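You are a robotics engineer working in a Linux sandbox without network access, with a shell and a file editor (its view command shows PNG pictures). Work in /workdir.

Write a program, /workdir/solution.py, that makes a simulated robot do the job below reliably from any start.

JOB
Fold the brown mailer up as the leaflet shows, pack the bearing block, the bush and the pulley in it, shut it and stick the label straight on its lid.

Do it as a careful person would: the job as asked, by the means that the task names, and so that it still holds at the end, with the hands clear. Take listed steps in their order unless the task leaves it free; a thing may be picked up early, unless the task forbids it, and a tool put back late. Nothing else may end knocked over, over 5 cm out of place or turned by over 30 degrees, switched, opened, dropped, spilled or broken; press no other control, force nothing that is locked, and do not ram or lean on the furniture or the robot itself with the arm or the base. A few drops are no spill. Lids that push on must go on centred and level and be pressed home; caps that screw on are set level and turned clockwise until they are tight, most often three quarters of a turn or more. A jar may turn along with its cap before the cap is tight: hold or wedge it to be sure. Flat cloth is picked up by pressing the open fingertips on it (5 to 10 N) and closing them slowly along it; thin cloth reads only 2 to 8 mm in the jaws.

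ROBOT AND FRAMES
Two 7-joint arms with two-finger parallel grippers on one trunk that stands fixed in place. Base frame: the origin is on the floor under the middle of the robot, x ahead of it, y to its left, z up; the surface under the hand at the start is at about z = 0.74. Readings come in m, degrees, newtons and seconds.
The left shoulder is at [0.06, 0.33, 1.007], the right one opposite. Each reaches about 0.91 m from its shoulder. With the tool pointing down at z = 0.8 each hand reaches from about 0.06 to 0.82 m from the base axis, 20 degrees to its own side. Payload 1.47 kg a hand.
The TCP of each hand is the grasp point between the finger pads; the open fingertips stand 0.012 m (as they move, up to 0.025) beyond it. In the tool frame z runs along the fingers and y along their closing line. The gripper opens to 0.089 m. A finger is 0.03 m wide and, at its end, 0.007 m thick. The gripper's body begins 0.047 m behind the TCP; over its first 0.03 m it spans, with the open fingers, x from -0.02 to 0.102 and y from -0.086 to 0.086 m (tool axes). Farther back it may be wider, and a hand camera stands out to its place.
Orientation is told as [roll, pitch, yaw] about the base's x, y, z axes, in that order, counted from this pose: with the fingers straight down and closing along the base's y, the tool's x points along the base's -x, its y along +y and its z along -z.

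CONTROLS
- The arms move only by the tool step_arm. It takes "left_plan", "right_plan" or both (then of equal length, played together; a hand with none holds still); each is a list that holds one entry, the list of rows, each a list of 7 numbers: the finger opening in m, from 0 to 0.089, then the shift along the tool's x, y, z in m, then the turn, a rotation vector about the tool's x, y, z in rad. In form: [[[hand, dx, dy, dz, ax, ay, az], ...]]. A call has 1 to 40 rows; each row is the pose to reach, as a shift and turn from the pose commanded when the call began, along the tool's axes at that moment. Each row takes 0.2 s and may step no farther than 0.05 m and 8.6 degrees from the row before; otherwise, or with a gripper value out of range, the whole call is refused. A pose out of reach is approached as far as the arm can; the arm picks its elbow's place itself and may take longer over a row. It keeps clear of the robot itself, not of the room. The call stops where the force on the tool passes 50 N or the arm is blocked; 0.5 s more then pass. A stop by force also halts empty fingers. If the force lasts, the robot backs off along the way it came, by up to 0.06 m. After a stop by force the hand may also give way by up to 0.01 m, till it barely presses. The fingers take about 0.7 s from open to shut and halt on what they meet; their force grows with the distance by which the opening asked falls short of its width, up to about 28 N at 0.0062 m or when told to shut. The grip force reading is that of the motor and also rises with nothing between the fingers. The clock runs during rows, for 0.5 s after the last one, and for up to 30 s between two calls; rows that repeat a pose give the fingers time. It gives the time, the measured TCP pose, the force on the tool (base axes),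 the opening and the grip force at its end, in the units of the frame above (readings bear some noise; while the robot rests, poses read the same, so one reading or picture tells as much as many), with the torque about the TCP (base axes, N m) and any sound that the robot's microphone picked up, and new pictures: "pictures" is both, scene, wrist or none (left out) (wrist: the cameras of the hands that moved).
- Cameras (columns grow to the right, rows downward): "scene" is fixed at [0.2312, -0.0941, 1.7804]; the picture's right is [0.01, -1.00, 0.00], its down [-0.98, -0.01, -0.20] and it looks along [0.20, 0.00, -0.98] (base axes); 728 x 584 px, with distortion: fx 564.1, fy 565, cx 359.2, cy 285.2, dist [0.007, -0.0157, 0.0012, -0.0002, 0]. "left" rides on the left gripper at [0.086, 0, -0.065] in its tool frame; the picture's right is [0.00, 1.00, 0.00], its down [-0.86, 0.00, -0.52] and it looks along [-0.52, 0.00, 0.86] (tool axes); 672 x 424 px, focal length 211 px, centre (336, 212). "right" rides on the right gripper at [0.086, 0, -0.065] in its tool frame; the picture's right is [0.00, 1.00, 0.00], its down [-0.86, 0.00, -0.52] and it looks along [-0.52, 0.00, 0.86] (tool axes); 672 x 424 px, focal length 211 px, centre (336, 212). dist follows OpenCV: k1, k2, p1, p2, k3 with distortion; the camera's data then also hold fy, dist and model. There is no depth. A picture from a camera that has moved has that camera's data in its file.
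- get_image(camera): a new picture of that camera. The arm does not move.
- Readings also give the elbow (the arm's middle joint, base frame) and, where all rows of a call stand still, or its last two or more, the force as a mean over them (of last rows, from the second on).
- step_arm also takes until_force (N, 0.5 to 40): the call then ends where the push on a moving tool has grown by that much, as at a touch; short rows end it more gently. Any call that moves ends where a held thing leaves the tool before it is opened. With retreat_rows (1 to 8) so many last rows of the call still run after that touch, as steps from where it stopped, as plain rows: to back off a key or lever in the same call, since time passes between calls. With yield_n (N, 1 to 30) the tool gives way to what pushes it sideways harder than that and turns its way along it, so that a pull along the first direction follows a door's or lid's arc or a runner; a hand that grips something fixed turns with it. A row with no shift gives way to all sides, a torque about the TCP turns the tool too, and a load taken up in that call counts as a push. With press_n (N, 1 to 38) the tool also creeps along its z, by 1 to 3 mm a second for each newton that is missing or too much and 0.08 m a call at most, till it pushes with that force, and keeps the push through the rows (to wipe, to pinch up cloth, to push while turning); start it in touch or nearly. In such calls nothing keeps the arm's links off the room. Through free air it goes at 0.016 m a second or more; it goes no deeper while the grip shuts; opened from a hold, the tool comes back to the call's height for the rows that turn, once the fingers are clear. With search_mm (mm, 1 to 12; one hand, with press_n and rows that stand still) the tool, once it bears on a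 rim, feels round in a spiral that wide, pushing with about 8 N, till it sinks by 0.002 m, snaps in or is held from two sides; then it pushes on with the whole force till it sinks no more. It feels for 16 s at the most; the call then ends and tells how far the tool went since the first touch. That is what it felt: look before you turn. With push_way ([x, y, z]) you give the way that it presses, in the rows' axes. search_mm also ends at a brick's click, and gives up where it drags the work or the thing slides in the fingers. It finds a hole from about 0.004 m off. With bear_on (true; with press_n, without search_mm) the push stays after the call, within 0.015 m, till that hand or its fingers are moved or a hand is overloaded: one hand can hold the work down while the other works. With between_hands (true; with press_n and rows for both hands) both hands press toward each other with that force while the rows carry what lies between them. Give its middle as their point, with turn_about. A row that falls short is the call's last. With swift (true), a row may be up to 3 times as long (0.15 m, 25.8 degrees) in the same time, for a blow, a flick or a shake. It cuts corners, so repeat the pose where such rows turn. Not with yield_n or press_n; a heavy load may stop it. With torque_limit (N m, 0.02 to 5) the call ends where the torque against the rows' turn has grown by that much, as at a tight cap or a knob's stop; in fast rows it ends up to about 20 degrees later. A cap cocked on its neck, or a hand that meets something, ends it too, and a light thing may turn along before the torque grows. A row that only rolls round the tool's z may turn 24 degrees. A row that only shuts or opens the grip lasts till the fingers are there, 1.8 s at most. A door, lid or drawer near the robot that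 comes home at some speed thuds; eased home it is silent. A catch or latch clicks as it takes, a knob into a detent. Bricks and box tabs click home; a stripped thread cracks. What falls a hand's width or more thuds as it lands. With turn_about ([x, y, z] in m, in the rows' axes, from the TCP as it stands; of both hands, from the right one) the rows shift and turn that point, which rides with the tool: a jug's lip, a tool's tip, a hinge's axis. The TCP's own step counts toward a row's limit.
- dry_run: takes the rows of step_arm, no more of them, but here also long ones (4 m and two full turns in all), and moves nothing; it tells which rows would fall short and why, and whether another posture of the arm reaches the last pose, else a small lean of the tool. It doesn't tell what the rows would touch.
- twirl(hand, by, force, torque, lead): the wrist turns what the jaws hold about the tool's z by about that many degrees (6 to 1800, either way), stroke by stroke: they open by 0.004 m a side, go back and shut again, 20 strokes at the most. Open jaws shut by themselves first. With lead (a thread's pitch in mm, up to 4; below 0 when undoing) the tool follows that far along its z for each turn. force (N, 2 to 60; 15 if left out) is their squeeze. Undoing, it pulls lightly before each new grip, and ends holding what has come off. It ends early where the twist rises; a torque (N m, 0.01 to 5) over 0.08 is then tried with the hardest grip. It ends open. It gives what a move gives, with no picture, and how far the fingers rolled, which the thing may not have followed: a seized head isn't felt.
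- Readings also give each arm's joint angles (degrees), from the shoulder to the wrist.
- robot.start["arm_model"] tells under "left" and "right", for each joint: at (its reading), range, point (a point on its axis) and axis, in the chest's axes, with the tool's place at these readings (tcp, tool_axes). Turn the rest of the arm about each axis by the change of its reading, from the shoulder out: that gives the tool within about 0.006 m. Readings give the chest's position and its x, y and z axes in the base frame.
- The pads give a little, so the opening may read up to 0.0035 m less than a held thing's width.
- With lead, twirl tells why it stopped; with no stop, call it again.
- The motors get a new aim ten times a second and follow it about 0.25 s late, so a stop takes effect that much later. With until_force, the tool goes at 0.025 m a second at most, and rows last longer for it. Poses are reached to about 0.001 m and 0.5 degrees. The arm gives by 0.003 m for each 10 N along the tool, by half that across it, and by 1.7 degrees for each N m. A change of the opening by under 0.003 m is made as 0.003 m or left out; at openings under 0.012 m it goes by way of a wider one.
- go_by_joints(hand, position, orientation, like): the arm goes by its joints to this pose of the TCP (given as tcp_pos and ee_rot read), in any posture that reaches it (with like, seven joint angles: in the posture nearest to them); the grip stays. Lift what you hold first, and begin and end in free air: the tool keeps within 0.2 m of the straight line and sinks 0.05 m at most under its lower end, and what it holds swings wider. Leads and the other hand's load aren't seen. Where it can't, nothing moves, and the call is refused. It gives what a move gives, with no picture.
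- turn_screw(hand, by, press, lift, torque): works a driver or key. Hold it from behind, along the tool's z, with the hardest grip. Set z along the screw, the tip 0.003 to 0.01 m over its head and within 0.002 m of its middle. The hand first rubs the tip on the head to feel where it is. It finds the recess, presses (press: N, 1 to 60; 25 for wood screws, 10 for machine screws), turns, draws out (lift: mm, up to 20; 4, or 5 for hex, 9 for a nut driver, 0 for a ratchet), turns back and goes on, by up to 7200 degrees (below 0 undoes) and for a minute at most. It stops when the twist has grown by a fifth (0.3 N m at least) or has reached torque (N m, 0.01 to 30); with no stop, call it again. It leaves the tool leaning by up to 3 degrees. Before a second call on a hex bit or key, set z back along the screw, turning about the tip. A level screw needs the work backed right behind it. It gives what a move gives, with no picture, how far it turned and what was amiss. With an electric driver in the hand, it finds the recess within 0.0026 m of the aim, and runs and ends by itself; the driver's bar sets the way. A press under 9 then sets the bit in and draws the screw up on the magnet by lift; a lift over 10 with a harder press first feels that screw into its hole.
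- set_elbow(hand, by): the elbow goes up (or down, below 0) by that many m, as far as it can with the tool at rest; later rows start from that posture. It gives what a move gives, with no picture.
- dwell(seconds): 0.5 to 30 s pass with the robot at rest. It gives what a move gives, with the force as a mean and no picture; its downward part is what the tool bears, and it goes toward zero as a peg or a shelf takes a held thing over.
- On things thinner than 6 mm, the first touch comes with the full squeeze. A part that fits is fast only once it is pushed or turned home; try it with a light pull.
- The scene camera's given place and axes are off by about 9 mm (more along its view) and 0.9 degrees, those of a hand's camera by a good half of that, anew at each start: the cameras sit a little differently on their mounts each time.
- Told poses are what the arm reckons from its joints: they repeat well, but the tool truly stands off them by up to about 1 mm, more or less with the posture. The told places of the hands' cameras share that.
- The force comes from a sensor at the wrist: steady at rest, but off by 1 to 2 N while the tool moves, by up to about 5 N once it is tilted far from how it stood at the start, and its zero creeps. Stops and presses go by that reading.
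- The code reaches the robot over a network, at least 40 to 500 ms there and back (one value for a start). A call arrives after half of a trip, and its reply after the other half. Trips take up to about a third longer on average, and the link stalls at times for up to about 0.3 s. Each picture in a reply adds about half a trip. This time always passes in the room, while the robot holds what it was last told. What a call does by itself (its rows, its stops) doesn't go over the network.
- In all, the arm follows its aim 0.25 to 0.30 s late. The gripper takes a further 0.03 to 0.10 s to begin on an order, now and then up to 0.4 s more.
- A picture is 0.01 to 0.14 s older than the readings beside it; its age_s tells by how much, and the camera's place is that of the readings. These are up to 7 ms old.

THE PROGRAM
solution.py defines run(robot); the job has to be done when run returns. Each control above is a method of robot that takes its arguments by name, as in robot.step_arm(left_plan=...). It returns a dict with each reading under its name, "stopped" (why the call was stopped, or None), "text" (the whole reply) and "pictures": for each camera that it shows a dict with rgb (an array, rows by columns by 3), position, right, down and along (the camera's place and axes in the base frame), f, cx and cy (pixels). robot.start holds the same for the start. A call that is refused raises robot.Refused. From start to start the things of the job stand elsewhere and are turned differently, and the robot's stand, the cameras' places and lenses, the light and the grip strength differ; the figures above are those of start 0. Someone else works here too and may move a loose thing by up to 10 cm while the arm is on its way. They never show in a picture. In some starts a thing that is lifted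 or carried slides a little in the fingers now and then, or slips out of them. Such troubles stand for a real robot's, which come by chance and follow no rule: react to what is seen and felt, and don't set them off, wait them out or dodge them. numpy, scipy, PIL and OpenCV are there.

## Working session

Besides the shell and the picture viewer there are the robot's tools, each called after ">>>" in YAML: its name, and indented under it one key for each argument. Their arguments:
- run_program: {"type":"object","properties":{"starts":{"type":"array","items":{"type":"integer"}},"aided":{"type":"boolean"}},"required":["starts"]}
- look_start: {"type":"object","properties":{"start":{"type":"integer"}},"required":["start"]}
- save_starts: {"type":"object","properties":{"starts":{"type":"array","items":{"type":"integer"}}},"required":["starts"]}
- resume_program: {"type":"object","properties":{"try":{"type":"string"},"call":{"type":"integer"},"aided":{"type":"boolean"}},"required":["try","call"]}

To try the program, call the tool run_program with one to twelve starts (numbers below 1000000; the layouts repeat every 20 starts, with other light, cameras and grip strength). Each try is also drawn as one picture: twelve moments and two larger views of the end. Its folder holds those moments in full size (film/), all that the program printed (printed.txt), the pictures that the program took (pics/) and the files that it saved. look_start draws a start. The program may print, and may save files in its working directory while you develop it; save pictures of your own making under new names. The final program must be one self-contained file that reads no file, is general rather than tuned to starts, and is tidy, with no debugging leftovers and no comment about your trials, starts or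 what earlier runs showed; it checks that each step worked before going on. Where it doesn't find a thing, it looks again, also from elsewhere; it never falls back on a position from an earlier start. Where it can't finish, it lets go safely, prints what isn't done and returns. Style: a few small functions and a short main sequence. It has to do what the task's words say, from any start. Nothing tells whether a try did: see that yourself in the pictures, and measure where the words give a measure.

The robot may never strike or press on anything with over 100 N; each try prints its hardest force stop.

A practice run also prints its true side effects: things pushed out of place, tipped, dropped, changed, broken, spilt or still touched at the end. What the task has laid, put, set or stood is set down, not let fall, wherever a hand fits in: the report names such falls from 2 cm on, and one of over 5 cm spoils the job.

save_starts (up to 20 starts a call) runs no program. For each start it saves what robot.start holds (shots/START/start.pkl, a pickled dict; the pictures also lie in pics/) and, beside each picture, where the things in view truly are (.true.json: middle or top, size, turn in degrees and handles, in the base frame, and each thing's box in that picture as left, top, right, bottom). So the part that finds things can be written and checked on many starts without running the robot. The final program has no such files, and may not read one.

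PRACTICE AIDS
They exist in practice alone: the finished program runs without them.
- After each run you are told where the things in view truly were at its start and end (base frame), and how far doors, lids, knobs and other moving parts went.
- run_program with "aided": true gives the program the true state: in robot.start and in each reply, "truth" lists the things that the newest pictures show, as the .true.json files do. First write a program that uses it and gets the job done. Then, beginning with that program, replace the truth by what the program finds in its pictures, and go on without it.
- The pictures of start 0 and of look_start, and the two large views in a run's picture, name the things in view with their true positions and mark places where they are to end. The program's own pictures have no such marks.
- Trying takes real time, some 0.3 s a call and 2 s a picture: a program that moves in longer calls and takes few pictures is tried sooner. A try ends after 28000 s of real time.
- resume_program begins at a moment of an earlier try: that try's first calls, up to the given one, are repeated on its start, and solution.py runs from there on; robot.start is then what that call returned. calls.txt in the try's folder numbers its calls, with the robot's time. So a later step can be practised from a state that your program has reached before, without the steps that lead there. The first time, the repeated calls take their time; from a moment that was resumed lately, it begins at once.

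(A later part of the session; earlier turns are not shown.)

>>> resume_program:
  try: "062_start16"
  call: 160
  aided: true

```text
start 16: the program ran to its end; ended at 332 s after 31 calls; force stops 0; side effects: ship box right side is still touched; ship box right roll is still touched; ship box right inner is still touched; ship box left roll is still touched; picture: runs/063_start16/film.png
truly, at the start (base frame, m): brown mailer middle [0.513, 0.027, 0.741], turned 136.0 degrees; bearing block middle [0.321, 0.324, 0.748], turned 22.0 degrees; brown mailer inside top [0.51, 0.024, 0.743], turned 136.0 degrees; bush middle [0.435, 0.433, 0.748], turned 132.0 degrees; pulley middle [0.582, 0.345, 0.748], turned -136.0 degrees; label middle [0.416, -0.36, 0.815], turned -90.0 degrees; brown mailer left back ear middle [0.54, -0.116, 0.741], turned to 0.0 degrees (shut 90.0, open 0.0); brown mailer back wall middle [0.454, -0.035, 0.741], turned to -0.0 degrees (shut 90.0, open 0.0); brown mailer left lid wing middle [0.475, -0.171, 0.741], turned to 0.0 degrees (shut 90.0, open 0.0); brown mailer lid middle [0.396, -0.095, 0.741], turned to -0.0 degrees (shut 90.0, open 0.0); brown mailer left outer wall middle [0.607, -0.063, 0.741], turned to -0.0 degrees (shut 90.0, open 0.0); brown mailer left wall top middle [0.632, -0.087, 0.741], turned to 0.0 degrees (shut 90.0, open 0.0); brown mailer left inner wall middle [0.657, -0.111, 0.741], turned to 0.0 degrees (shut 90.0, open 0.0); brown mailer tuck flap middle [0.34, -0.153, 0.741], turned to -0.0 degrees (shut 90.0, open 0.0); brown mailer left front ear middle [0.657, 0.006, 0.741], turned to -0.0 degrees (shut 90.0, open 0.0); brown mailer right inner wall middle [0.369, 0.165, 0.741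], turned to 0.0 degrees (shut 90.0, open 0.0)
truly, at the end (base frame, m): brown mailer middle [0.475, 0.043, 0.741], turned 105.0 degrees; bearing block middle [0.321, 0.324, 0.748], turned 22.0 degrees; label middle [0.416, -0.36, 0.815], turned -90.0 degrees; brown mailer left outer wall middle [0.5, -0.052, 0.773], turned to 90.0 degrees (shut 90.0, open 0.0); brown mailer right outer wall middle [0.449, 0.139, 0.773], turned to 89.8 degrees (shut 90.0, open 0.0); brown mailer right wall top middle [0.45, 0.135, 0.804], turned to 91.3 degrees (shut 90.0, open 0.0); brown mailer left wall top middle [0.499, -0.048, 0.805], turned to 88.4 degrees (shut 90.0, open 0.0); brown mailer right front ear middle [0.48, 0.143, 0.772], turned to 89.5 degrees (shut 90.0, open 0.0); brown mailer left front ear middle [0.529, -0.041, 0.772], turned to 89.5 degrees (shut 90.0, open 0.0); brown mailer right lid wing middle [0.394, 0.136, 0.857], turned to -0.5 degrees (shut 90.0, open 0.0); brown mailer left lid wing middle [0.45, -0.077, 0.857], turned to -1.4 degrees (shut 90.0, open 0.0); brown mailer back wall middle [0.422, 0.029, 0.773], turned to 89.2 degrees (shut 90.0, open 0.0); brown mailer front wall middle [0.527, 0.057, 0.773], turned to 89.2 degrees (shut 90.0, open 0.0); brown mailer lid middle [0.422, 0.03, 0.857], turned to 1.4 degrees (shut 90.0, open 0.0); brown mailer tuck flap middle [0.423, 0.03, 0.937], turned to -0.0 degrees (shut 90.0, open 0.0); label feeder middle [0.466, -0.36, 0.777], turned -90.0 degrees
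truly, parts that move: brown mailer left back ear turns from 90 (shut) to 0 (open) degrees: 0 at the start, 0 to 90.1 on the way, 89.5 at the end; brown mailer back wall turns from 90 (shut) to 0 (open) degrees: -0 at the start, -0 to 89.2 on the way, 89.2 at the end; brown mailer left lid wing turns from 90 (shut) to 0 (open) degrees: 0 at the start, -1.6 to 0 on the way, -1.4 at the end; brown mailer lid turns from 90 (shut) to 0 (open) degrees: -0 at the start, -2.1 to 1.4 on the way, 1.4 at the end; brown mailer left outer wall turns from 90 (shut) to 0 (open) degrees: -0 at the start, -0 to 90.4 on the way, 90 at the end; brown mailer left wall top turns from 90 (shut) to 0 (open) degrees: 0 at the start, -1.3 to 88.4 on the way, 88.4 at the end; brown mailer left inner wall turns from 90 (shut) to 0 (open) degrees: 0 at the start, 0 to 135.4 on the way, 92 at the end; brown mailer tuck flap turns from 90 (shut) to 0 (open) degrees: -0 at the start, -0 to -0 on the way, -0 at the end
p_pos', 'right_ee_rot', 'right_force', 'right_mean force', 'right_torque', 'right_opening', 'right_gripper_force', 'right_joint angles', 'right_elbow', "left joints allow a turn about the tool's z of", 'chest position', 'chest axes', 'truth', 'pictures', 'arm_model']
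start t=278 box [475.  44.] 105.0 tilt 0 | bw=88 fw=91 lbe=78 lfe=78 liw=17 llw=-2 low=6 lwt=5 rfe=90 riw=88 row=90 rwt=91
   hold: tip [95.6 15.5] 18.4 err [-2.2 -5.2  9.4] F [ 1.7 -0.7] 20.2 op 9.6
start t=286 box [475.  44.] 105.0 tilt 0 | bw=87 fw=91 liw=17 llw=-2 lwt=5 lid=1 rbe=90 rfe=90 riw=89 row=90 rwt=91
   bite: tip [215.4   0.2] 2.8 err [ 6.3  0.8 -1. ] F [6.9 0.4] 1.4 op 25.7
   pried: tip [184.2   1.6] 52.3 err [ 0.5  0.7 -0.5] F [2.  0.6] 0.8 op 24.8
   raised: tip [158.6   0.2] 84.9 err [0.1 0.2 0.1] F [1.7 0.5] -1.0 op 35.6
 t=304 box [475.  44.] 105.0 tilt 1 | liw=34 llw=-2 low=22 lwt=16 rbe=90 rfe=90 riw=89 row=90 rwt=91
   raised: tip [109.5   0.2] 113.4 err [-0.1  0.2  0.4] F [1.4 0.7] 0.4 op 35.6
 t=307 box [475.  44.] 105.0 tilt 0 | bw=87 liw=33 llw=-2 low=55 lwt=15 rbe=90 rfe=90 riw=89 row=90 rwt=91
   raised: tip [47.8  1.1] 112.2 err [0.1 1.1 0.8] F [0.8 0.1] 1.0 op 35.6
 t=310 box [475.  44.] 105.0 tilt 0 | liw=31 llw=-2 lwt=13 lid=1 rbe=90 rfe=90 riw=89 row=90 rwt=91
   rolled: tip [81.1  1. ] 37.8 err [-0.2  1.   0.8] F [0.2 0.1] 1.1 op 41.9
 t=316 box [475.  44.] 105.0 tilt 0 | lbe=89 lfe=89 liw=116 llw=-1 low=89 lwt=17 rbe=90 rfe=90 riw=89 row=90 rwt=91
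   lean: tip [87.5 17.5] 28.2 err [-2.  -0.5  2.3] F [-1.9 -3.8] 2.7 op 25.1
 t=319 box [475.  44.] 105.0 tilt 0 | bw=88 fw=88 lbe=90 lfe=90 liw=135 llw=-1 low=90 lwt=23 rfe=90 riw=89 row=90 rwt=91
   press: tip [85.9 15.2] 16.8 err [ -2.7 -11.8  17.8] F [ 0.9 -2.7] 28.7 op 37.3
 t=322 box [475.  43.] 105.0 tilt 0 | bw=88 fw=88 lbe=89 lfe=89 liw=85 llw=-1 low=89 lwt=82 rfe=90 riw=89 row=90 rwt=91
   ease: tip [95.1 18.6] 23.1 err [-0.1  0.6  0.1] F [ 1.9 -0.4] -0.3 op 9.2
 t=326 box [475.  43.] 105.0 tilt 0 | bw=88 fw=88 lbe=90 lfe=90 liw=117 llw=-1 low=90 lwt=63 rfe=90 riw=89 row=90 rwt=91
  >> t=328 heard: click, click
   press: tip [95.4 17.2] 17.3 err [-2.8 -9.4 17.6] F [ 0.7 -1.6] 29.3 op 9.6
 t=328 box [475.  43.] 105.0 tilt 0 | bw=89 fw=89 lbe=90 lfe=90 liw=95 llw=-1 low=90 lwt=86 rfe=90 riw=89 row=90 rwt=91
   relax: tip [94.9 16.5] 15.6 err [ -3.3 -10.1  16.9] F [-0.6 -0.7] 26.2 op 11.2
 t=331 box [475.  43.] 105.0 tilt 0 | bw=89 fw=89 lbe=90 lfe=90 liw=92 llw=-1 low=90 lwt=88 rfe=90 riw=89 row=90 rwt=91
```

```bash
cd /workdir && cat runs/063_start16/printed.txt | head -12 | cut -c1-600; tail -40 runs/063_start16/calls.txt | tr '\n' ';'
```

```text
['stopped', 'text', 'time', 'left_tcp_pos', 'left_ee_rot', 'left_force', 'left_mean force', 'left_torque', 'left_opening', 'left_gripper_force', 'left_joint angles', 'left_elbow', 'right_tcp_pos', 'right_ee_rot', 'right_force', 'right_mean force', 'right_torque', 'right_opening', 'right_gripper_force', 'right_joint angles', 'right_elbow', "left joints allow a turn about the tool's z of", 'chest position', 'chest axes', 'truth', 'pictures', 'arm_model']
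start t=278 box [475.  44.] 105.0 tilt 0 | bw=88 fw=91 lbe=78 lfe=78 liw=17 llw=-2 low=6 lwt=5 rfe=90 riw=88 row=90 rwt=91
   hold: tip [95.6 15.5] 18.4 err [-2.2 -5.2  9.4] F [ 1.7 -0.7] 20.2 op 9.6
start t=286 box [475.  44.] 105.0 tilt 0 | bw=87 fw=91 liw=17 llw=-2 lwt=5 lid=1 rbe=90 rfe=90 riw=89 row=90 rwt=91
   bite: tip [215.4   0.2] 2.8 err [ 6.3  0.8 -1. ] F [6.9 0.4] 1.4 op 25.7
   pried: tip [184.2   1.6] 52.3 err [ 0.5  0.7 -0.5] F [2.  0.6] 0.8 op 24.8
   raised: tip [158.6   0.2] 84.9 err [0.1 0.2 0.1] F [1.7 0.5] -1.0 op 35.6
 t=304 box [475.  44.] 105.0 tilt 1 | liw=34 llw=-2 low=22 lwt=16 rbe=90 rfe=90 riw=89 row=90 rwt=91
   raised: tip [109.5   0.2] 113.4 err [-0.1  0.2  0.4] F [1.4 0.7] 0.4 op 35.6
 t=307 box [475.  44.] 105.0 tilt 0 | bw=87 liw=33 llw=-2 low=55 lwt=15 rbe=90 rfe=90 riw=89 row=90 rwt=91
   raised: tip [47.8  1.1] 112.2 err [0.1 1.1 0.8] F [0.8 0.1] 1.0 op 35.6
 t=310 box [475.  44.] 105.0 tilt 0 | liw=31 llw=-2 lwt=13 lid=1 rbe=90 rfe=90 riw=89 row=90 rwt=91
152 269.7 s step_arm;153 270.1 s get_image;154 271.8 s step_arm;155 272.0 s get_image;156 273.8 s step_arm;157 274.0 s get_image;158 276.1 s step_arm;159 276.3 s get_image;160 278.0 s step_arm;161 278.2 s get_image;162 280.6 s step_arm;163 282.1 s step_arm;164 283.3 s step_arm;165 285.5 s step_arm;166 285.7 s get_image;167 287.8 s step_arm;168 290.5 s step_arm;169 292.1 s step_arm;170 293.5 s step_arm;171 295.9 s step_arm;172 297.2 s step_arm;173 300.1 s step_arm;174 304.1 s step_arm;175 304.2 s get_image;176 306.8 s step_arm;177 307.0 s get_image;178 309.5 s step_arm;179 309.7 s get_image;180 315.6 s step_arm;181 315.9 s get_image;182 319.2 s step_arm;183 319.5 s get_image;184 322.2 s step_arm;185 322.4 s get_image;186 325.9 s step_arm;187 326.1 s get_image;188 328.4 s step_arm;189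 328.7 s get_image;190 331.2 s step_arm;191 331.4 s get_image;
```

```bash
cd /workdir && cat t1.py | head -50; cat rect.py; ls pics | head -50; ls shots/3 shots/3/pics
```

```text
exec(open('dev/lib0.py').read()); exec(open('dev/kin.py').read())
d=pickle.load(open('shots/17/start.pkl','rb'))
K={h:Kin(d['arm_model'][h],np.array(d['chest position'])) for h in ('left','right')}
for h in K:
    p,R,P,A=K[h].fk(np.zeros(7)); print(h,p,'\n',R,'\n',P,'\n',A)
p,R,P,A=K['right'].fk(np.radians([24.1, 11.5, 23.2, 143.5, -10.1, 26.2, -128.1])); print(p,Rot.from_matrix(R@DOWN).as_euler('xyz',degrees=True),P)
# rectified blank
def rectify(f,c,yaw,z=0.743,s=3):
    im=cv2.imread(f+'.png'); k=json.load(open(f+'.json'))
    xs,ys=np.meshgrid(np.arange(-250,250,1/s),np.arange(300,-140,-1/s))
    P=(np.stack([xs,ys,0*xs],-1)/1000)@rz(yaw).T+[c[0],c[1],z]-k['position']
    w=P@k['along']; u=k['cx']+k['f']*(P@k['right'])/w; v=k['cy']+k['f']*(P@k['down'])/w
    return cv2.remap(im,u.astype('f4'),v.astype('f4'),cv2.INTER_CUBIC)
a=rectify('runs/003_start17/pics/001_right',(0.473,0.022),-85.6)
for x in range(-250,251,50): cv2.line(a,((x+250)*3,0),((x+250)*3,10),(0,0,255)); cv2.putText(a,str(x),((x+250)*3,25),0,0.5,(0,0,255))
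for y in range(-100,301,50): cv2.line(a,(0,(300-y)*3),(10,(300-y)*3),(0,0,255)); cv2.putText(a,str(y),(12,(300-y)*3),0,0.5,(0,0,255))
cv2.imwrite('pics/a.png',a)
import cv2, numpy as np
C={1:[(424.5,15),(659.5,102.5),(555,310.5),(353,199)],5:[(539,29),(762,160),(589,388),(391,238)],
 2:[(439,90),(611,175),(527,332),(378,226)],3:[(483,121),(639,223),(531,385),(409,259)],11:[(473,123),(647,247),(533,398),(402,260)],15:[(513,-10),(698,94),(575,278),(420,150)]}
out=[]
for s,c in C.items():
    im=cv2.imread(f'shots/{s}/pics/000_scene.png')
    H=cv2.getPerspectiveTransform(np.float32(c),np.float32([(0,0),(640,0),(640,560),(0,560)]))
    out.append(cv2.warpPerspective(im,H,(640,560),flags=cv2.INTER_CUBIC))
cv2.imwrite('pics/leafs.png',np.vstack([np.hstack(out[:3]),np.hstack(out[3:])]))
a.png
all0.png
all1.png
leaf1.png
leaf5.png
leafs.png
shots/3:
pics
start.pkl

shots/3/pics:
000_left.json
000_left.png
000_left.true.json
000_right.json
000_right.png
000_right.true.json
000_scene.json
000_scene.png
000_scene.true.json
```

View /workdir/pics/leaf5.png

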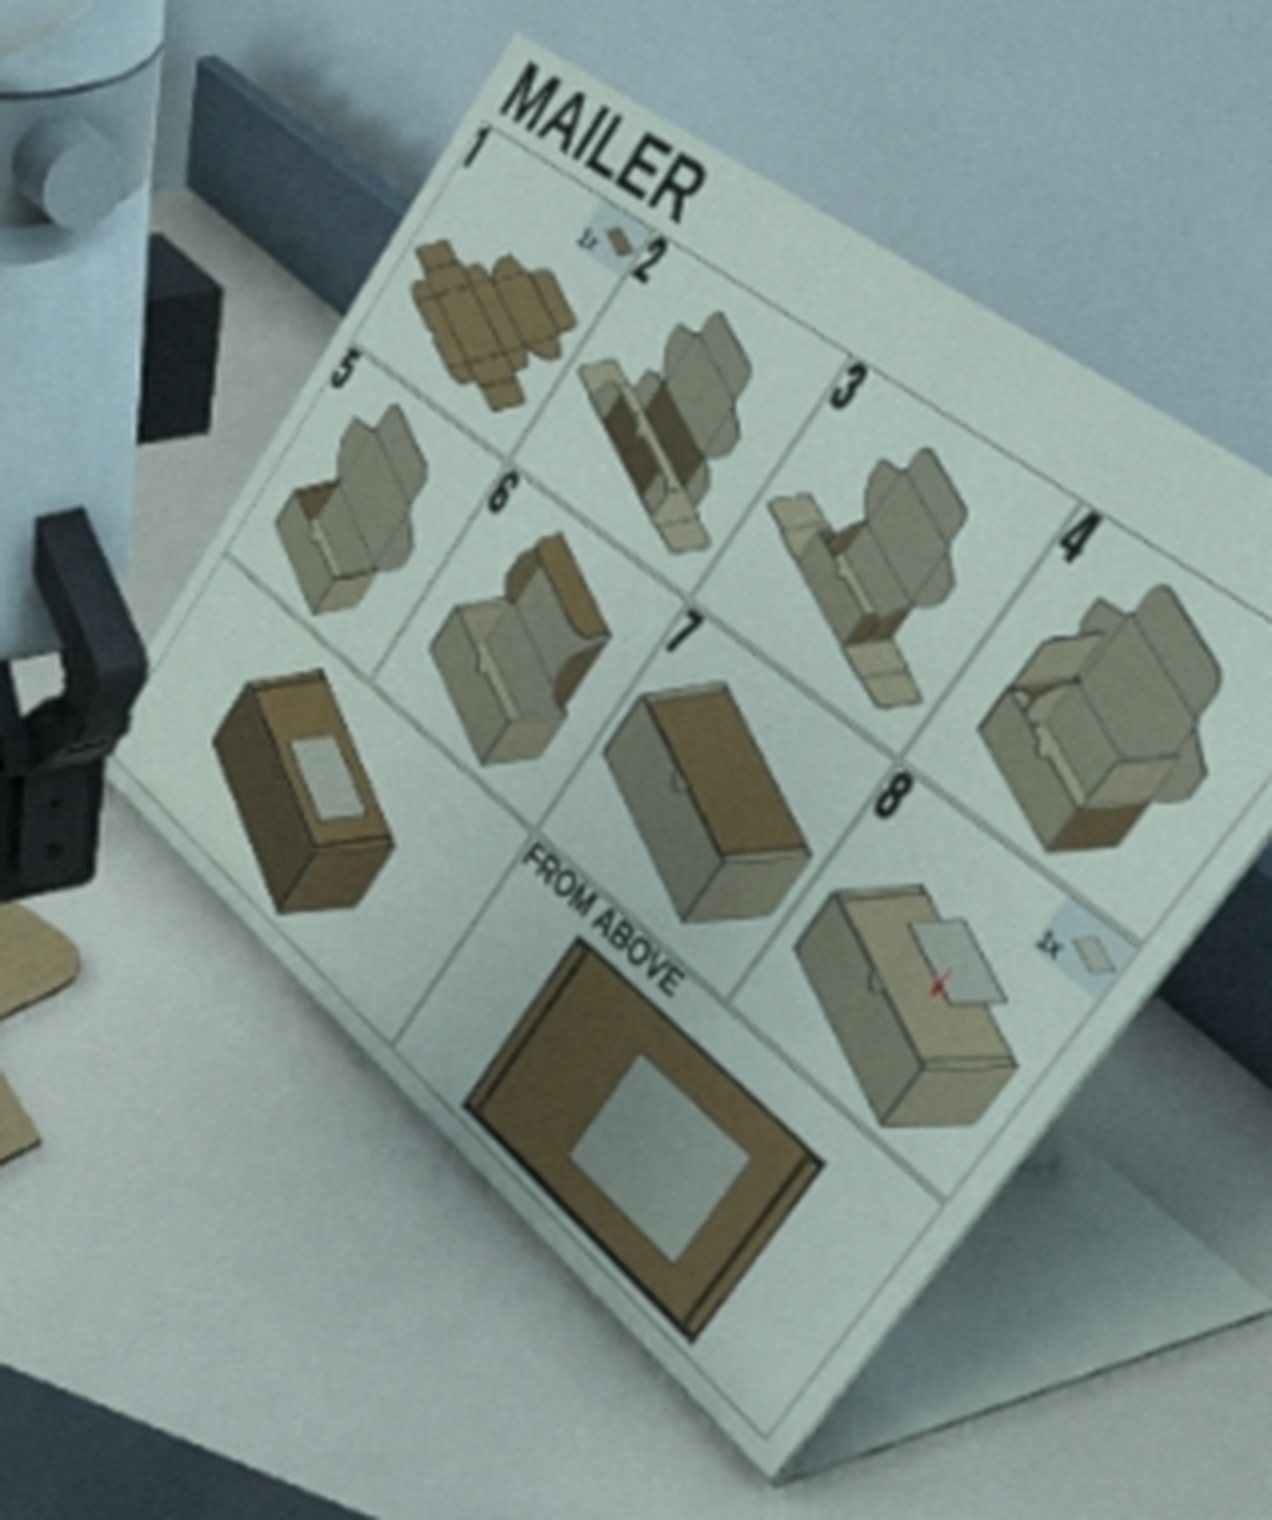

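```bash
cd /workdir && ls && cat mk2.sh && cat src/a_head.py src/b_motion.py
```

```text
__pycache__
dev
geo.py
mk.sh
mk2.sh
mont.py
pics
rect.py
runs
shots
solution.py
src
start0
t1.py
t2.py
tab.py
#!/bin/bash
cd /workdir; cat src/*.py dev/trace.py "$@" > solution.py; python3 -m py_compile solution.py && echo ok; date +%T
"""Fold a cardboard mailer, pack three parts in it, shut it and label it.

Lengths are in mm and angles in degrees. The mailer's frame has its origin on the table under the
middle of the base panel, x along the box and y toward the lid. A stance is seven numbers: the
place of the fingertips, the turn of the hand, its lean along x and y, and the finger opening.
"""
import re

import cv2
import numpy as np
from scipy.optimize import least_squares
from scipy.spatial.transform import Rotation

TABLE = 740.0
REACH = 695.0  # of a wrist from its shoulder
OUTWARD, AHEAD, INWARD = 0.0, -90.0, -180.0  # where the hand's camera stands out
DOWN = np.diag([-1.0, 1.0, -1.0])


class Trouble(Exception):
    """A step did not work."""


def vec(*values):
    return np.array(values, float)


def heading(angle):
    return vec(np.cos(np.radians(angle)), np.sin(np.radians(angle)))


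def rotation(axis, angle):
    return cv2.Rodrigues(np.radians(angle) * np.asarray(axis, float))[0]


def turned(xy, angle):
    return np.asarray(xy, float) @ rotation((0, 0, 1), angle)[:2, :2].T


def wrap(angle, period=360.0):
    return (angle + period / 2) % period - period / 2


# ---------------------------------------------------------------- moving the arms

def tip_length(opening):
    """How far the fingertips stand beyond the TCP."""
    return np.sqrt(55.0 ** 2 - (opening / 2 - 8.9) ** 2) - 29.77


def tool_pose(stance):
    """TCP and tool axes of a stance in the base frame."""
    axes = rotation((-stance[5], stance[4], 0), 1) @ rotation((0, 0, 1), stance[3]) @ DOWN
    return stance[:3] - axes[:, 2] * tip_length(stance[6]), axes


def natural_joints(side, stance):
    """Joint angles of an unswung posture that comes near a stance."""
    tcp, axes = tool_pose(stance)
    wrist = tcp - 250 * axes[:, 2] - vec(60, -330 * side, 0)
    bearing = np.degrees(np.arctan2(wrist[1], wrist[0]))
    return [side * bearing, 0, 0, 115, 0, 65, np.clip(side * (bearing - stance[3]) - 180, -170, 170)]


def row_count(change, step):
    """How many rows a change of stance takes."""
    lean = np.hypot(*change[4:6])
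    shift = np.linalg.norm(change[:3]) + 0.45 * lean + 0.3 * abs(change[6])
    only_rolls = np.abs(np.delete(change, 3)).max() < 1e-6
    return int(max(shift / step, np.hypot(change[3], lean) / (23 if only_rolls else 8.2)) - 1e-6) + 1


class Hand:
    def __init__(self, rig, name):
        self.rig, self.name = rig, name
        self.side = 1 if name == 'right' else -1
        self.shoulder = vec(60, -330 * self.side)
        turn = -self.side * (rig.reply[name + '_joint angles'][6] + 180)
        self.stance = vec(0, 0, 0, turn, 0, 0, np.clip(self.opening(), 0, 89))
        self.zero = np.zeros(3)
        self.resync()

    def measured(self):
        reply = self.rig.reply
        axes = Rotation.from_euler('xyz', reply[self.name + '_ee_rot'], degrees=True).as_matrix() @ DOWN
        back = -axes[:, 2]
        lean = back[:2] / np.sinc(np.arccos(min(back[2], 1)) / np.pi) * 180 / np.pi
        flat = rotation((lean[1], -lean[0], 0), 1) @ axes @ DOWN
        turn = self.stance[3] + wrap(np.degrees(np.arctan2(flat[1, 0], flat[0, 0])) - self.stance[3])
        tip = 1000 * vec(*reply[self.name + '_tcp_pos']) - back * tip_length(self.stance[6])
        return np.r_[tip, turn, lean, self.stance[6]]

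    def resync(self):
        self.stance = self.measured()

    def force(self):
        reply = self.rig.reply
        return vec(*reply.get(self.name + '_mean force', reply[self.name + '_force'])) - self.zero

    def opening(self):
        return 1000 * self.rig.reply[self.name + '_opening']

    def shifted(self, x=0, y=0, z=0, opening=None):
        stance = self.stance + vec(x, y, z, 0, 0, 0, 0)
        stance[6] = stance[6] if opening is None else opening
        return stance

    def rows(self, ways, step=45.0):
        """Rows along stances; a way is a stance, or a stance with the longest step toward it."""
        rows, last = [], self.stance
        for way in ways:
            goal, longest = way if isinstance(way, tuple) else (way, step)
            rows += list(np.linspace(last, goal, row_count(goal - last, longest) + 1)[1:])
            last = goal
        return rows

    def go(self, *ways, step=45.0, rest=0, **options):
        rows = self.rows(ways, step)
        return self.rig.play({self: rows + [(rows or [self.stance])[-1]] * rest}, **options)

    def jump(self, stance):
        """Go by the joints, which also brings the arm back to an unswung posture."""
        tcp, axes = tool_pose(np.r_[stance[:6], self.stance[6]])
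        self.rig.reply = self.rig.robot.go_by_joints(
            hand=self.name, position=(tcp / 1000).tolist(),
            orientation=Rotation.from_matrix(axes @ DOWN).as_euler('xyz', degrees=True).tolist(),
            like=[float(q) for q in natural_joints(self.side, stance)])
        self.stance = np.r_[stance[:6], self.stance[6]]

    def give(self, force):
        """How far the arm yields to a force on the fingertips."""
        reach = self.stance[:2] - self.shoulder
        axes = rotation((0, 0, 1), np.degrees(np.arctan2(reach[1], reach[0])))
        far = np.linalg.norm(reach) / 500
        return axes @ vec((0.68, 0, 0.36 * far), (0, 0.7 * far ** 2, 0), (0.36 * far, 0, 0.68 * far)) @ axes.T @ force

    def tare(self):
        self.zero = self.zero + self.force()

    def bear(self, force, within):
        """Lean on what the fingertips touch until it pushes back with this force."""
        for _ in range(4):
            missing = force - self.force()
            if np.linalg.norm(missing) < within:
                return
            self.go(self.shifted(*-self.give(missing)), step=4, rest=2)

    def ease(self, height):
        """Take the load off and rise."""
        touch = np.r_[self.measured()[:3], self.stance[3:]]
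        self.go((touch, 10), touch + vec(0, 0, height, 0, 0, 0, 0))


class Rig:
    def __init__(self, robot):
        self.robot, self.reply = robot, robot.start
        self.hands = self.left, self.right = Hand(self, 'left'), Hand(self, 'right')

    def other(self, hand):
        return self.left if hand is self.right else self.right

    def together(self, ways, **options):
        """Move both hands in step; a way is their stances with the longest step toward them."""
        plans = {hand: [hand.stance] for hand in self.hands}
        for stances, step in ways:
            count = max(row_count(stances[hand] - plans[hand][-1], step) for hand in self.hands)
            for hand, rows in plans.items():
                rows += list(np.linspace(rows[-1], stances[hand], count + 1)[1:])
        return self.play({hand: rows[1:] for hand, rows in plans.items()}, **options)

    def play(self, plans, **options):
        """Play rows for one hand or both. Tells whether the call ended at a touch."""
        length = max(len(rows) for rows in plans.values())
        plans = {hand: rows + (rows or [hand.stance])[-1:] * (length - len(rows)) for hand, rows in plans.items()}
        done = 0
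        while done < length:
            call = {}
            for hand, rows in plans.items():
                tcp, axes = tool_pose(hand.stance)
                call[hand.name + '_plan'] = [[
                    [row[6] / 1000, *(axes.T @ (pose[0] - tcp) / 1000), *Rotation.from_matrix(axes.T @ pose[1]).as_rotvec()]
                    for row, pose in ((row, tool_pose(row)) for row in rows[done:done + 40])]]
            call = {key: np.array(plan).tolist() for key, plan in call.items()}
            self.reply = self.robot.step_arm(**call, **options)
            stopped = self.reply['stopped'] or ''
            short = 'out of reach' in self.reply['text']
            found = re.search(r'row (\d+)', self.reply['text']) if stopped or short else None
            done = done + int(found.group(1)) if found else min(done + 40, length)
            for hand, rows in plans.items():
                hand.stance = rows[done - 1].copy()
                if stopped or short:
                    hand.resync()
            trace(self, plans, options)
            if short:
                raise Trouble('a pose is out of reach')
            if 'held thing left' in stopped:
                done -= 1
            elif stopped and 'until_force' in options and 'limit' not in stopped:
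                return True
            elif stopped:
                raise Trouble('the arm was stopped: ' + stopped)
        return False


class Frame:
    """A place and a turn on the table. For a hand, x counts toward that hand's own side."""

    def __init__(self, x, y, yaw):
        self.origin, self.yaw = vec(x, y), yaw

    def point(self, x, y, z=0.0):
        return np.r_[self.origin + turned((x, y), self.yaw), TABLE + z]

    def direction(self, hand, x, y):
        return np.r_[turned((-hand.side * x, y), self.yaw), 0]

    def stance(self, hand, x, y, z, turn, lean=(0, 0), opening=0):
        """The stance whose lowest fingertip corner is at height z; far out, the hand leans to get there."""
        stance = np.r_[self.point(-hand.side * x, y, z), wrap(self.yaw - 90) - hand.side * (270 + turn),
                       self.direction(hand, *lean)[:2], opening]
        reach = stance[:2] + 4.3 * stance[4:6] - hand.shoulder
        stance[4:6] -= reach * max(0.0, 1 - REACH / np.linalg.norm(reach)) / 4.3
        stance[2] += np.abs(tool_pose(stance)[1][2, :2]) @ (15, 7 + opening / 2)
        return stance
```

```bash
cd /workdir && cat src/d_place.py src/e_fold.py dev/side.py dev/m3.py dev/trace.py dev/m1.py
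```

```text
# ---------------------------------------------------------------- bringing the blank into place

HUB = (0.0, 37.0)  # middle of the smallest circle round the blank


def course(box, goal, pivot):
    """Small steps that take the blank to the pivot, turn it there and take it on to the goal."""
    turn = wrap(goal.yaw - box.yaw)
    marks = [np.r_[box.point(*HUB)[:2], 0]] + [np.r_[pivot, 0], np.r_[pivot, turn]] * int(abs(turn) > 6)
    marks.append(np.r_[goal.point(*HUB)[:2], turn])
    steps = [marks[0]]
    for start, end in zip(marks, marks[1:]):
        steps += list(np.linspace(start, end, int(np.linalg.norm((end - start) * (1, 1, 3)) / 18) + 2)[1:])
    return [Frame(*(step[:2] - turned(HUB, box.yaw + step[2])), box.yaw + step[2]) for step in steps]


def in_corners(rig, box, flip, slant, gap=0.0, z=0.0):
    """Stances with a closed hand in each of two opposite corners between an ear and a side flap."""
    frame = Frame(*box.origin, box.yaw + flip)
    return {hand: frame.stance(hand, 152.5 + gap, hand.side * slant * (71 + gap), z, AHEAD) for hand in rig.hands}


def shove(rig, box, goal, pivot):
    """Slide the blank as far along its course as one grip of both hands allows."""
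    steps = course(box, goal, pivot)

    def scope(grip):
        for count, step in enumerate(steps):
            left, right = in_corners(rig, step, *grip).values()
            if left[1] - right[1] < 115 or max(np.hypot(*left[4:6]), np.hypot(*right[4:6])) > 28:
                return count, 0
        return len(steps), left[1] - right[1]

    grip = max(((flip, slant) for flip in (0, 180) for slant in (-1, 1)), key=scope)
    steps = steps[:scope(grip)[0]]
    ways = [(in_corners(rig, box, *grip, gap, z), step) for gap, z, step in ((12, 90, 45), (12, 10, 45), (12, 0, 6), (0, 0, 6))]
    ways += [(in_corners(rig, step, *grip), 45) for step in steps + steps[-1:]]
    ways += [(in_corners(rig, steps[-1], *grip, gap, z), 45) for gap, z in ((6, 3), (6, 60))]
    rig.together([way for way in ways[:1]])
    rig.together(ways[1:])


# ---------------------------------------------------------------- folding

def hold(hand, box, x, y, turn, lean, opening, force, brace=(0, 0)):
    """Press the card down at a place, braced against the other hand's push."""
    hand.go(*[box.stance(hand, x, y, z, turn, lean, opening) for z in (100, 14)], rest=2)
    hand.tare()
    hand.go(box.stance(hand, x, y, 2.5, turn, lean, opening), step=6)
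    hand.bear(box.direction(hand, *brace) + vec(0, 0, force), 4)
    felt(hand, box, 'hold')


def pry(hand, box, edge, hinge, force, angle, turn, lean=(0, 0)):
    """Lift a flap off the table by the friction of the closed fingertips on its edge."""
    edge, hinge = vec(*edge, 0), vec(*hinge, 0)
    length = np.linalg.norm(edge - hinge)
    outward = (edge - hinge) / length

    def stance(lift, out=0.0, up=0.0):
        return box.stance(hand, *(hinge + (length * heading(lift)[0] + 7 + out) * outward
                                  + vec(0, 0, length * heading(lift)[1] + up)), turn, lean)

    def push(lift):
        return force * (heading(lift)[0] * box.direction(hand, *outward[:2]) + vec(0, 0, heading(lift)[1]))

    hand.go(stance(0, 7, 80), stance(0, 7, 10), rest=2)
    hand.tare()
    hand.go((stance(0, 7, -0.7), 6), (stance(0, 0, -0.7), 2.5))
    hand.bear(push(0) + vec(0, 0, 2), 0.12 * force + 0.5)
    felt(hand, box, 'bite')
    offset = hand.stance[:3] - stance(0)[:3] + hand.give(push(0))
    hand.go(*[stance(lift) + np.r_[offset - hand.give(push(lift)), 0, 0, 0, 0]
              for lift in np.linspace(0, angle, int(angle / 11) + 2)[1:]], step=49)
    felt(hand, box, 'pried'); peek(hand.rig, hand.name, 'top')
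    hand.go(stance(angle, 4, 4), stance(angle, 18, 10))


def swing(length, angle):
    """Fingertip place (outward from the hinge, height) that holds a wall at an angle."""
    cos, sin = heading(angle)
    if angle <= 90:
        return length * cos + 1.5 * sin + 13, max(2.0, length * sin - np.interp(angle, (45, 80), (30, 15)))
    proud = 1.5 + max(0.0, 6 * sin + 9 * cos)
    return (length - 15) * cos + proud * sin + 7, 1.5 + (length - 15) * sin - proud * cos


def sweep(hand, box, way, x, length, start, end, lean, dwell=2):
    """Swing the front (way -1) or back wall (way 1) up and over, and let it come back."""
    def stance(angle, out=0.0, up=0.0):
        reach, z = swing(length, angle)
        return box.stance(hand, x, way * (54 + reach + out), z + up, OUTWARD, lean)

    back = 0.6 * (end - 15) - 5
    hand.go(stance(start, 15, 70), stance(start, 15, 12), (stance(start, 8), 10),
            *[(stance(a), 30) for a in np.linspace(start, end, int((end - start) / 10) + 2)], rest=dwell)
    felt(hand, box, 'swept'); peek(hand.rig, hand.name, 'bent')
    hand.go(*[stance(a) for a in np.linspace(end, back, int((end - back) / 12) + 2)[1:]], stance(back, 15), stance(back, 15, 40), step=35)


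def fold_ear(hand, box, way, end=145):
    """Swing the ear of the front (way -1) or back wall (way 1) in, on the hand's own side."""
    def stance(angle, out=0.0, up=0.0):
        cos, sin = heading(angle)
        y = 62 - 36 * sin + 8 * np.clip(2 * cos, -1, 1) + out
        return box.stance(hand, 95 + 36 * cos + 14, way * y, 9 + up + 3 * sin, OUTWARD, (30, 0))

    aside = stance(0, 28) + np.r_[box.direction(hand, 15, 0), 0, 0, 0, 0]
    hand.go(aside + vec(0, 0, 75, 0, 0, 0, 0), aside + vec(0, 0, 10, 0, 0, 0, 0), stance(0, 28),
            *[stance(a) for a in np.linspace(0, end, 8)], step=25, rest=2)
    felt(hand, box, 'ear'); peek(hand.rig, hand.name, 'ear bent')
    hand.go(stance(110), stance(80), stance(80) + np.r_[box.direction(hand, 70, 0), 0, 0, 0, 0] + vec(0, 0, 50, 0, 0, 0, 0), step=30)
def corner_stance(hand, box, x, z, opening, lean, finger):
    """Stance with the pad's tip of the outer (1) or inner (-1) finger at (x, z)."""
    cos, sin = heading(lean)
    stance = box.stance(hand, x - finger * opening / 2 * cos, 0, 0, AHEAD, (lean, 0), opening)
    stance[2] += z + finger * opening / 2 * sin - (7 + opening / 2) * abs(sin)
    return stance
def lift_flap(hand, box, force=8, angle=54):
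    def stance(lift, out=0.0, up=0.0):
        return corner_stance(hand, box, 165 + 64.3 * heading(lift)[0] + out, 64.3 * heading(lift)[1] + 0.6 + up, 24, 10, 1)
    def push(lift):
        return force * (heading(lift)[0] * box.direction(hand, 1, 0) + vec(0, 0, heading(lift)[1]))
    hand.go(stance(0, 8, 80), stance(0, 8, 10), rest=2)
    hand.tare()
    hand.go((stance(0, 8), 6), (stance(0, 1), 2.5))
    hand.bear(push(0) + vec(0, 0, 1.5), 1.3)
    felt(hand, box, 'bite')
    offset = hand.stance[:3] - stance(0)[:3] + hand.give(push(0))
    hand.go(*[stance(a) + np.r_[offset - hand.give(push(0.6 * a)), 0, 0, 0, 0] for a in np.linspace(0, angle, 7)[1:]], step=12, rest=2)
    felt(hand, box, 'pried')
    hand.go(stance(angle, 4, 4), stance(angle, 18, 10), stance(0, 30, 60))
def draw_walls(hand, box):
    def stance(x, z, opening, force=0):
        return box.stance(hand, x, 0, z, OUTWARD, (0, 0), opening) - np.r_[hand.give(vec(0, 0, force)), 0, 0, 0, 0]
    hand.go(stance(103, 110, 66), stance(103, 72, 66), rest=2)
    hand.tare()
    hand.go(stance(103, 63, 66), stance(103, 56, 66, 8), step=5, rest=2)
    felt(hand, box, 'on ears')
    hand.go(*[stance(*a) for a in ((102, 53, 48, 10), (100, 49, 30, 13), (98, 46, 16, 18))], step=3, rest=2)
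    felt(hand, box, 'drawn'); peek(hand.rig, 'scene', ''); peek(hand.rig, hand.name, '')
def roll_side(hand, box):
    def outer(x, z, opening=36, lean=20):
        return corner_stance(hand, box, x, z, opening, lean, 1)
    def arc(a, r):
        return outer(*(vec(98.3, 1.5) + r * heading(a)))
    def over(a, *rest):
        return outer(*(vec(96.5, 71.3) + 47 * heading(a)), *rest)
    def inner(x, z, lean=0):
        return corner_stance(hand, box, x, z, 102.5 - x, lean, -1)
    hand.go(outer(240, 70), outer(236, 6), rest=2); hand.tare()
    hand.go((arc(2, 125), 5), *[(arc(a, r), 10) for a, r in ((10, 121), (20, 117), (30, 113), (45, 109))], rest=2)
    felt(hand, box, 'raised'); peek(hand.rig, hand.name, '')
    hand.go(*[(arc(a, 109), 14) for a in (55, 65, 75)], rest=2)
    felt(hand, box, 'raised'); peek(hand.rig, hand.name, '')
    hand.go(*[(arc(a, 109), 14) for a in (85, 95, 108)], rest=2)
    felt(hand, box, 'raised'); peek(hand.rig, hand.name, '')
    hand.go(over(150, 36, 25), over(175, 36, 30), over(175, 0, 30), outer(52, 76, 0, 0), inner(51, 77, -3), inner(50, 55), inner(60, 37), step=10, rest=2)
    felt(hand, box, 'rolled'); peek(hand.rig, hand.name, '')
def astride(hand, box, inner, outer, z, force=0, y=18):
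    return box.stance(hand, (inner + outer) / 2, y, z, AHEAD, (0, -32), outer - inner) - np.r_[hand.give(vec(0, 0, force)), 0, 0, 0, 0]
def seat_side(hand, box):
    st = lambda *a: astride(hand, box, *a)
    for tag, ways in (('lean', [st(64, 101, 30, 0, 12), st(70, 101, 19), st(78, 101, 18)]), ('press', [st(78, 101, 13, 15), st(68, 105, 10, 22), st(66, 105, 9, 25)]),
                      ('ease', [st(67, 103, 14), st(72, 101, 18), st(82, 101, 17), st(92, 98.5, 15)]), ('press', [st(92, 98.5, 9, 24)]), ('relax', [st(89.5, 101, 8, 24)])):
        hand.go(*ways, step=6, rest=2)
        felt(hand, box, tag); peek(hand.rig, hand.name, '')
def unload(hand, height):
    hand.stance[:3] -= hand.give(hand.force()); hand.ease(height); hand.go(rest=2); hand.resync()
def run(robot):
    rig = Rig(robot); L, R = rig.left, rig.right
    print([k for k in robot.start])
    box = peek(rig, 'left', 'start')
    L.go(astride(L, box, 92, 98.5, 12), astride(L, box, 92, 98.5, 8, 12), step=6, rest=2); felt(L, box, 'hold')
    unload(R, 70)
    R.go(box.stance(R, 200, 0, 130, OUTWARD), box.stance(R, 200, 0, 130, AHEAD))
    box = peek(rig, 'right', 'start')
    lift_flap(R, box)
    roll_side(R, box)
    seat_side(R, box)

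TRUTH = {}
VERBOSE = [0]
def note(o):
    for t in o.get('truth') or []: TRUTH[t['name']] = t
def trace(rig, plans, options):
    o = rig.reply; note(o)
    extra = [e for e in o['text'].split('chest axes')[1].split('\n')[1:] if e.strip() and not e.startswith(('pictures', 'truth', 'stops so far')) and 'joints allow' not in e and 'as much as was asked' not in e]
    if extra: print('  >> t=%.0f' % o['time'], ' | '.join(extra)[:220])
    for h in plans:
        q = o[h.name + '_joint angles']
        if abs(q[6]) > 171 or abs(q[2]) > 70: print('  posture t=%.0f' % o['time'], h.name, np.round(q).astype(int).tolist())
def angles():
    short = lambda n: ''.join(w[0] for w in n.split()[2:]) if len(n.split()) > 3 else n.split()[2]
    last = max(t.get('stamp', 0) for t in TRUTH.values())
    return ' '.join('%s=%.0f' % (short(n), t['now']) for n, t in sorted(TRUTH.items()) if 'now' in t and abs(t['now']) > 0.7 and t.get('stamp', 0) == last)
def true_frame():
    m = TRUTH['brown mailer']; c = 1000 * vec(*m['centre'][:2]); y = [m['yaw']]
    for n, t in TRUTH.items():
        if n.endswith(('front wall', 'back wall', 'outer wall')) and t.get('stamp') == m.get('stamp'):
            y.append(m['yaw'] + wrap(np.degrees(np.arctan2(t['axis'][1], t['axis'][0])) - m['yaw'], 90))
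    return Frame(*c, float(np.mean(y)))
def peek(rig, cam, tag=''):
    o = rig.robot.get_image(camera=cam)
    for t in o.get('truth') or []: t['stamp'] = rig.reply['time']
    note(o)
    if 'brown mailer' not in TRUTH: return None
    f = true_frame()
    if cam != 'scene' or tag: print('%s t=%.0f box %s %.1f tilt %s | %s' % (tag, rig.reply['time'], f.origin, f.yaw, TRUTH['brown mailer'].get('tilt'), angles()))
    return f
def felt(hand, box, tag):
    m = hand.measured(); F = hand.force(); s = vec(-hand.side, 1)
    print('   %s: tip %s %.1f err %s F %s %.1f op %.1f' % (tag, (turned(m[:2] - box.origin, -box.yaw) * s).round(1), m[2] - TABLE, (np.r_[turned((m - hand.stance)[:2], -box.yaw) * s, (m - hand.stance)[2]]).round(1), (turned(F[:2], -box.yaw) * s).round(1), F[2], hand.opening()))
np.set_printoptions(precision=2, suppress=True, linewidth=170)
def stand_walls(rig, box, W, H):
    hold(H, box, -15, 90, OUTWARD, (8, 6), 16, 30, (0, 3))
    W.go(box.stance(W, 120, -130, 130, OUTWARD))
    box = peek(rig, W.name, 'held')
    pry(W, box, (32, -117), (32, 54), 8, 72, OUTWARD)
    W.go(box.stance(W, 150, -100, 190, OUTWARD))
    H.ease(90)
    hold(H, box, -8, 30, OUTWARD, (8, 5), 10, 35, (0, 7))
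    box = peek(rig, W.name, 'held')
    pry(W, box, (32, -117), (32, -54), 15, 68, OUTWARD)
    sweep(W, box, -1, 72, 63, 20, 145, (12, 0))
    box = peek(rig, W.name, 'front done')
    W.go(box.stance(W, 200, -60, 130, OUTWARD), box.stance(W, 200, 200, 130, OUTWARD))
    H.ease(90)
    hold(H, box, 185, 0, OUTWARD, (8, 0), 40, 25)
    sweep(W, box, 1, 110, 158, 16, 150, (10, 0))
    W.go(box.stance(W, 240, 60, 190, OUTWARD))
    box = peek(rig, W.name, 'back done')
    H.ease(110)
    H.go(box.stance(H, 185, -20, 130, AHEAD))
    return box
def run(robot):
    rig = Rig(robot); L, R = rig.left, rig.right; note(robot.start)
    box = true_frame(); goal = Frame(480, 25, 90)
    rig.together([({h: np.r_[h.stance[:3], -h.side * 180, h.stance[4:]] for h in rig.hands}, 45)])
    shove(rig, box, goal, (443, 25))
    box = peek(rig, 'right', 'shoved')
    rig.together([({h: box.stance(h, 200, -30, 150, OUTWARD) for h in rig.hands}, 45)])
    box = stand_walls(rig, box, R, L)
    hold(L, box, 45, 0, AHEAD, (8, 0), 20, 30)
    box = peek(rig, 'left', 'held')
    R.go(box.stance(R, 200, -60, 110, OUTWARD, (30, 0)))
    fold_ear(R, box, -1, 150); peek(rig, 'right', 'front ear')
    fold_ear(R, box, 1, 150); peek(rig, 'right', 'back ear')
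    R.go(box.stance(R, 240, 0, 100, AHEAD))
    box = peek(rig, 'left', 'held')
    pry(R, box, (229.5, 0), (98.3, 0), 6, 62, AHEAD)
    peek(rig, 'right', 'pried')
```

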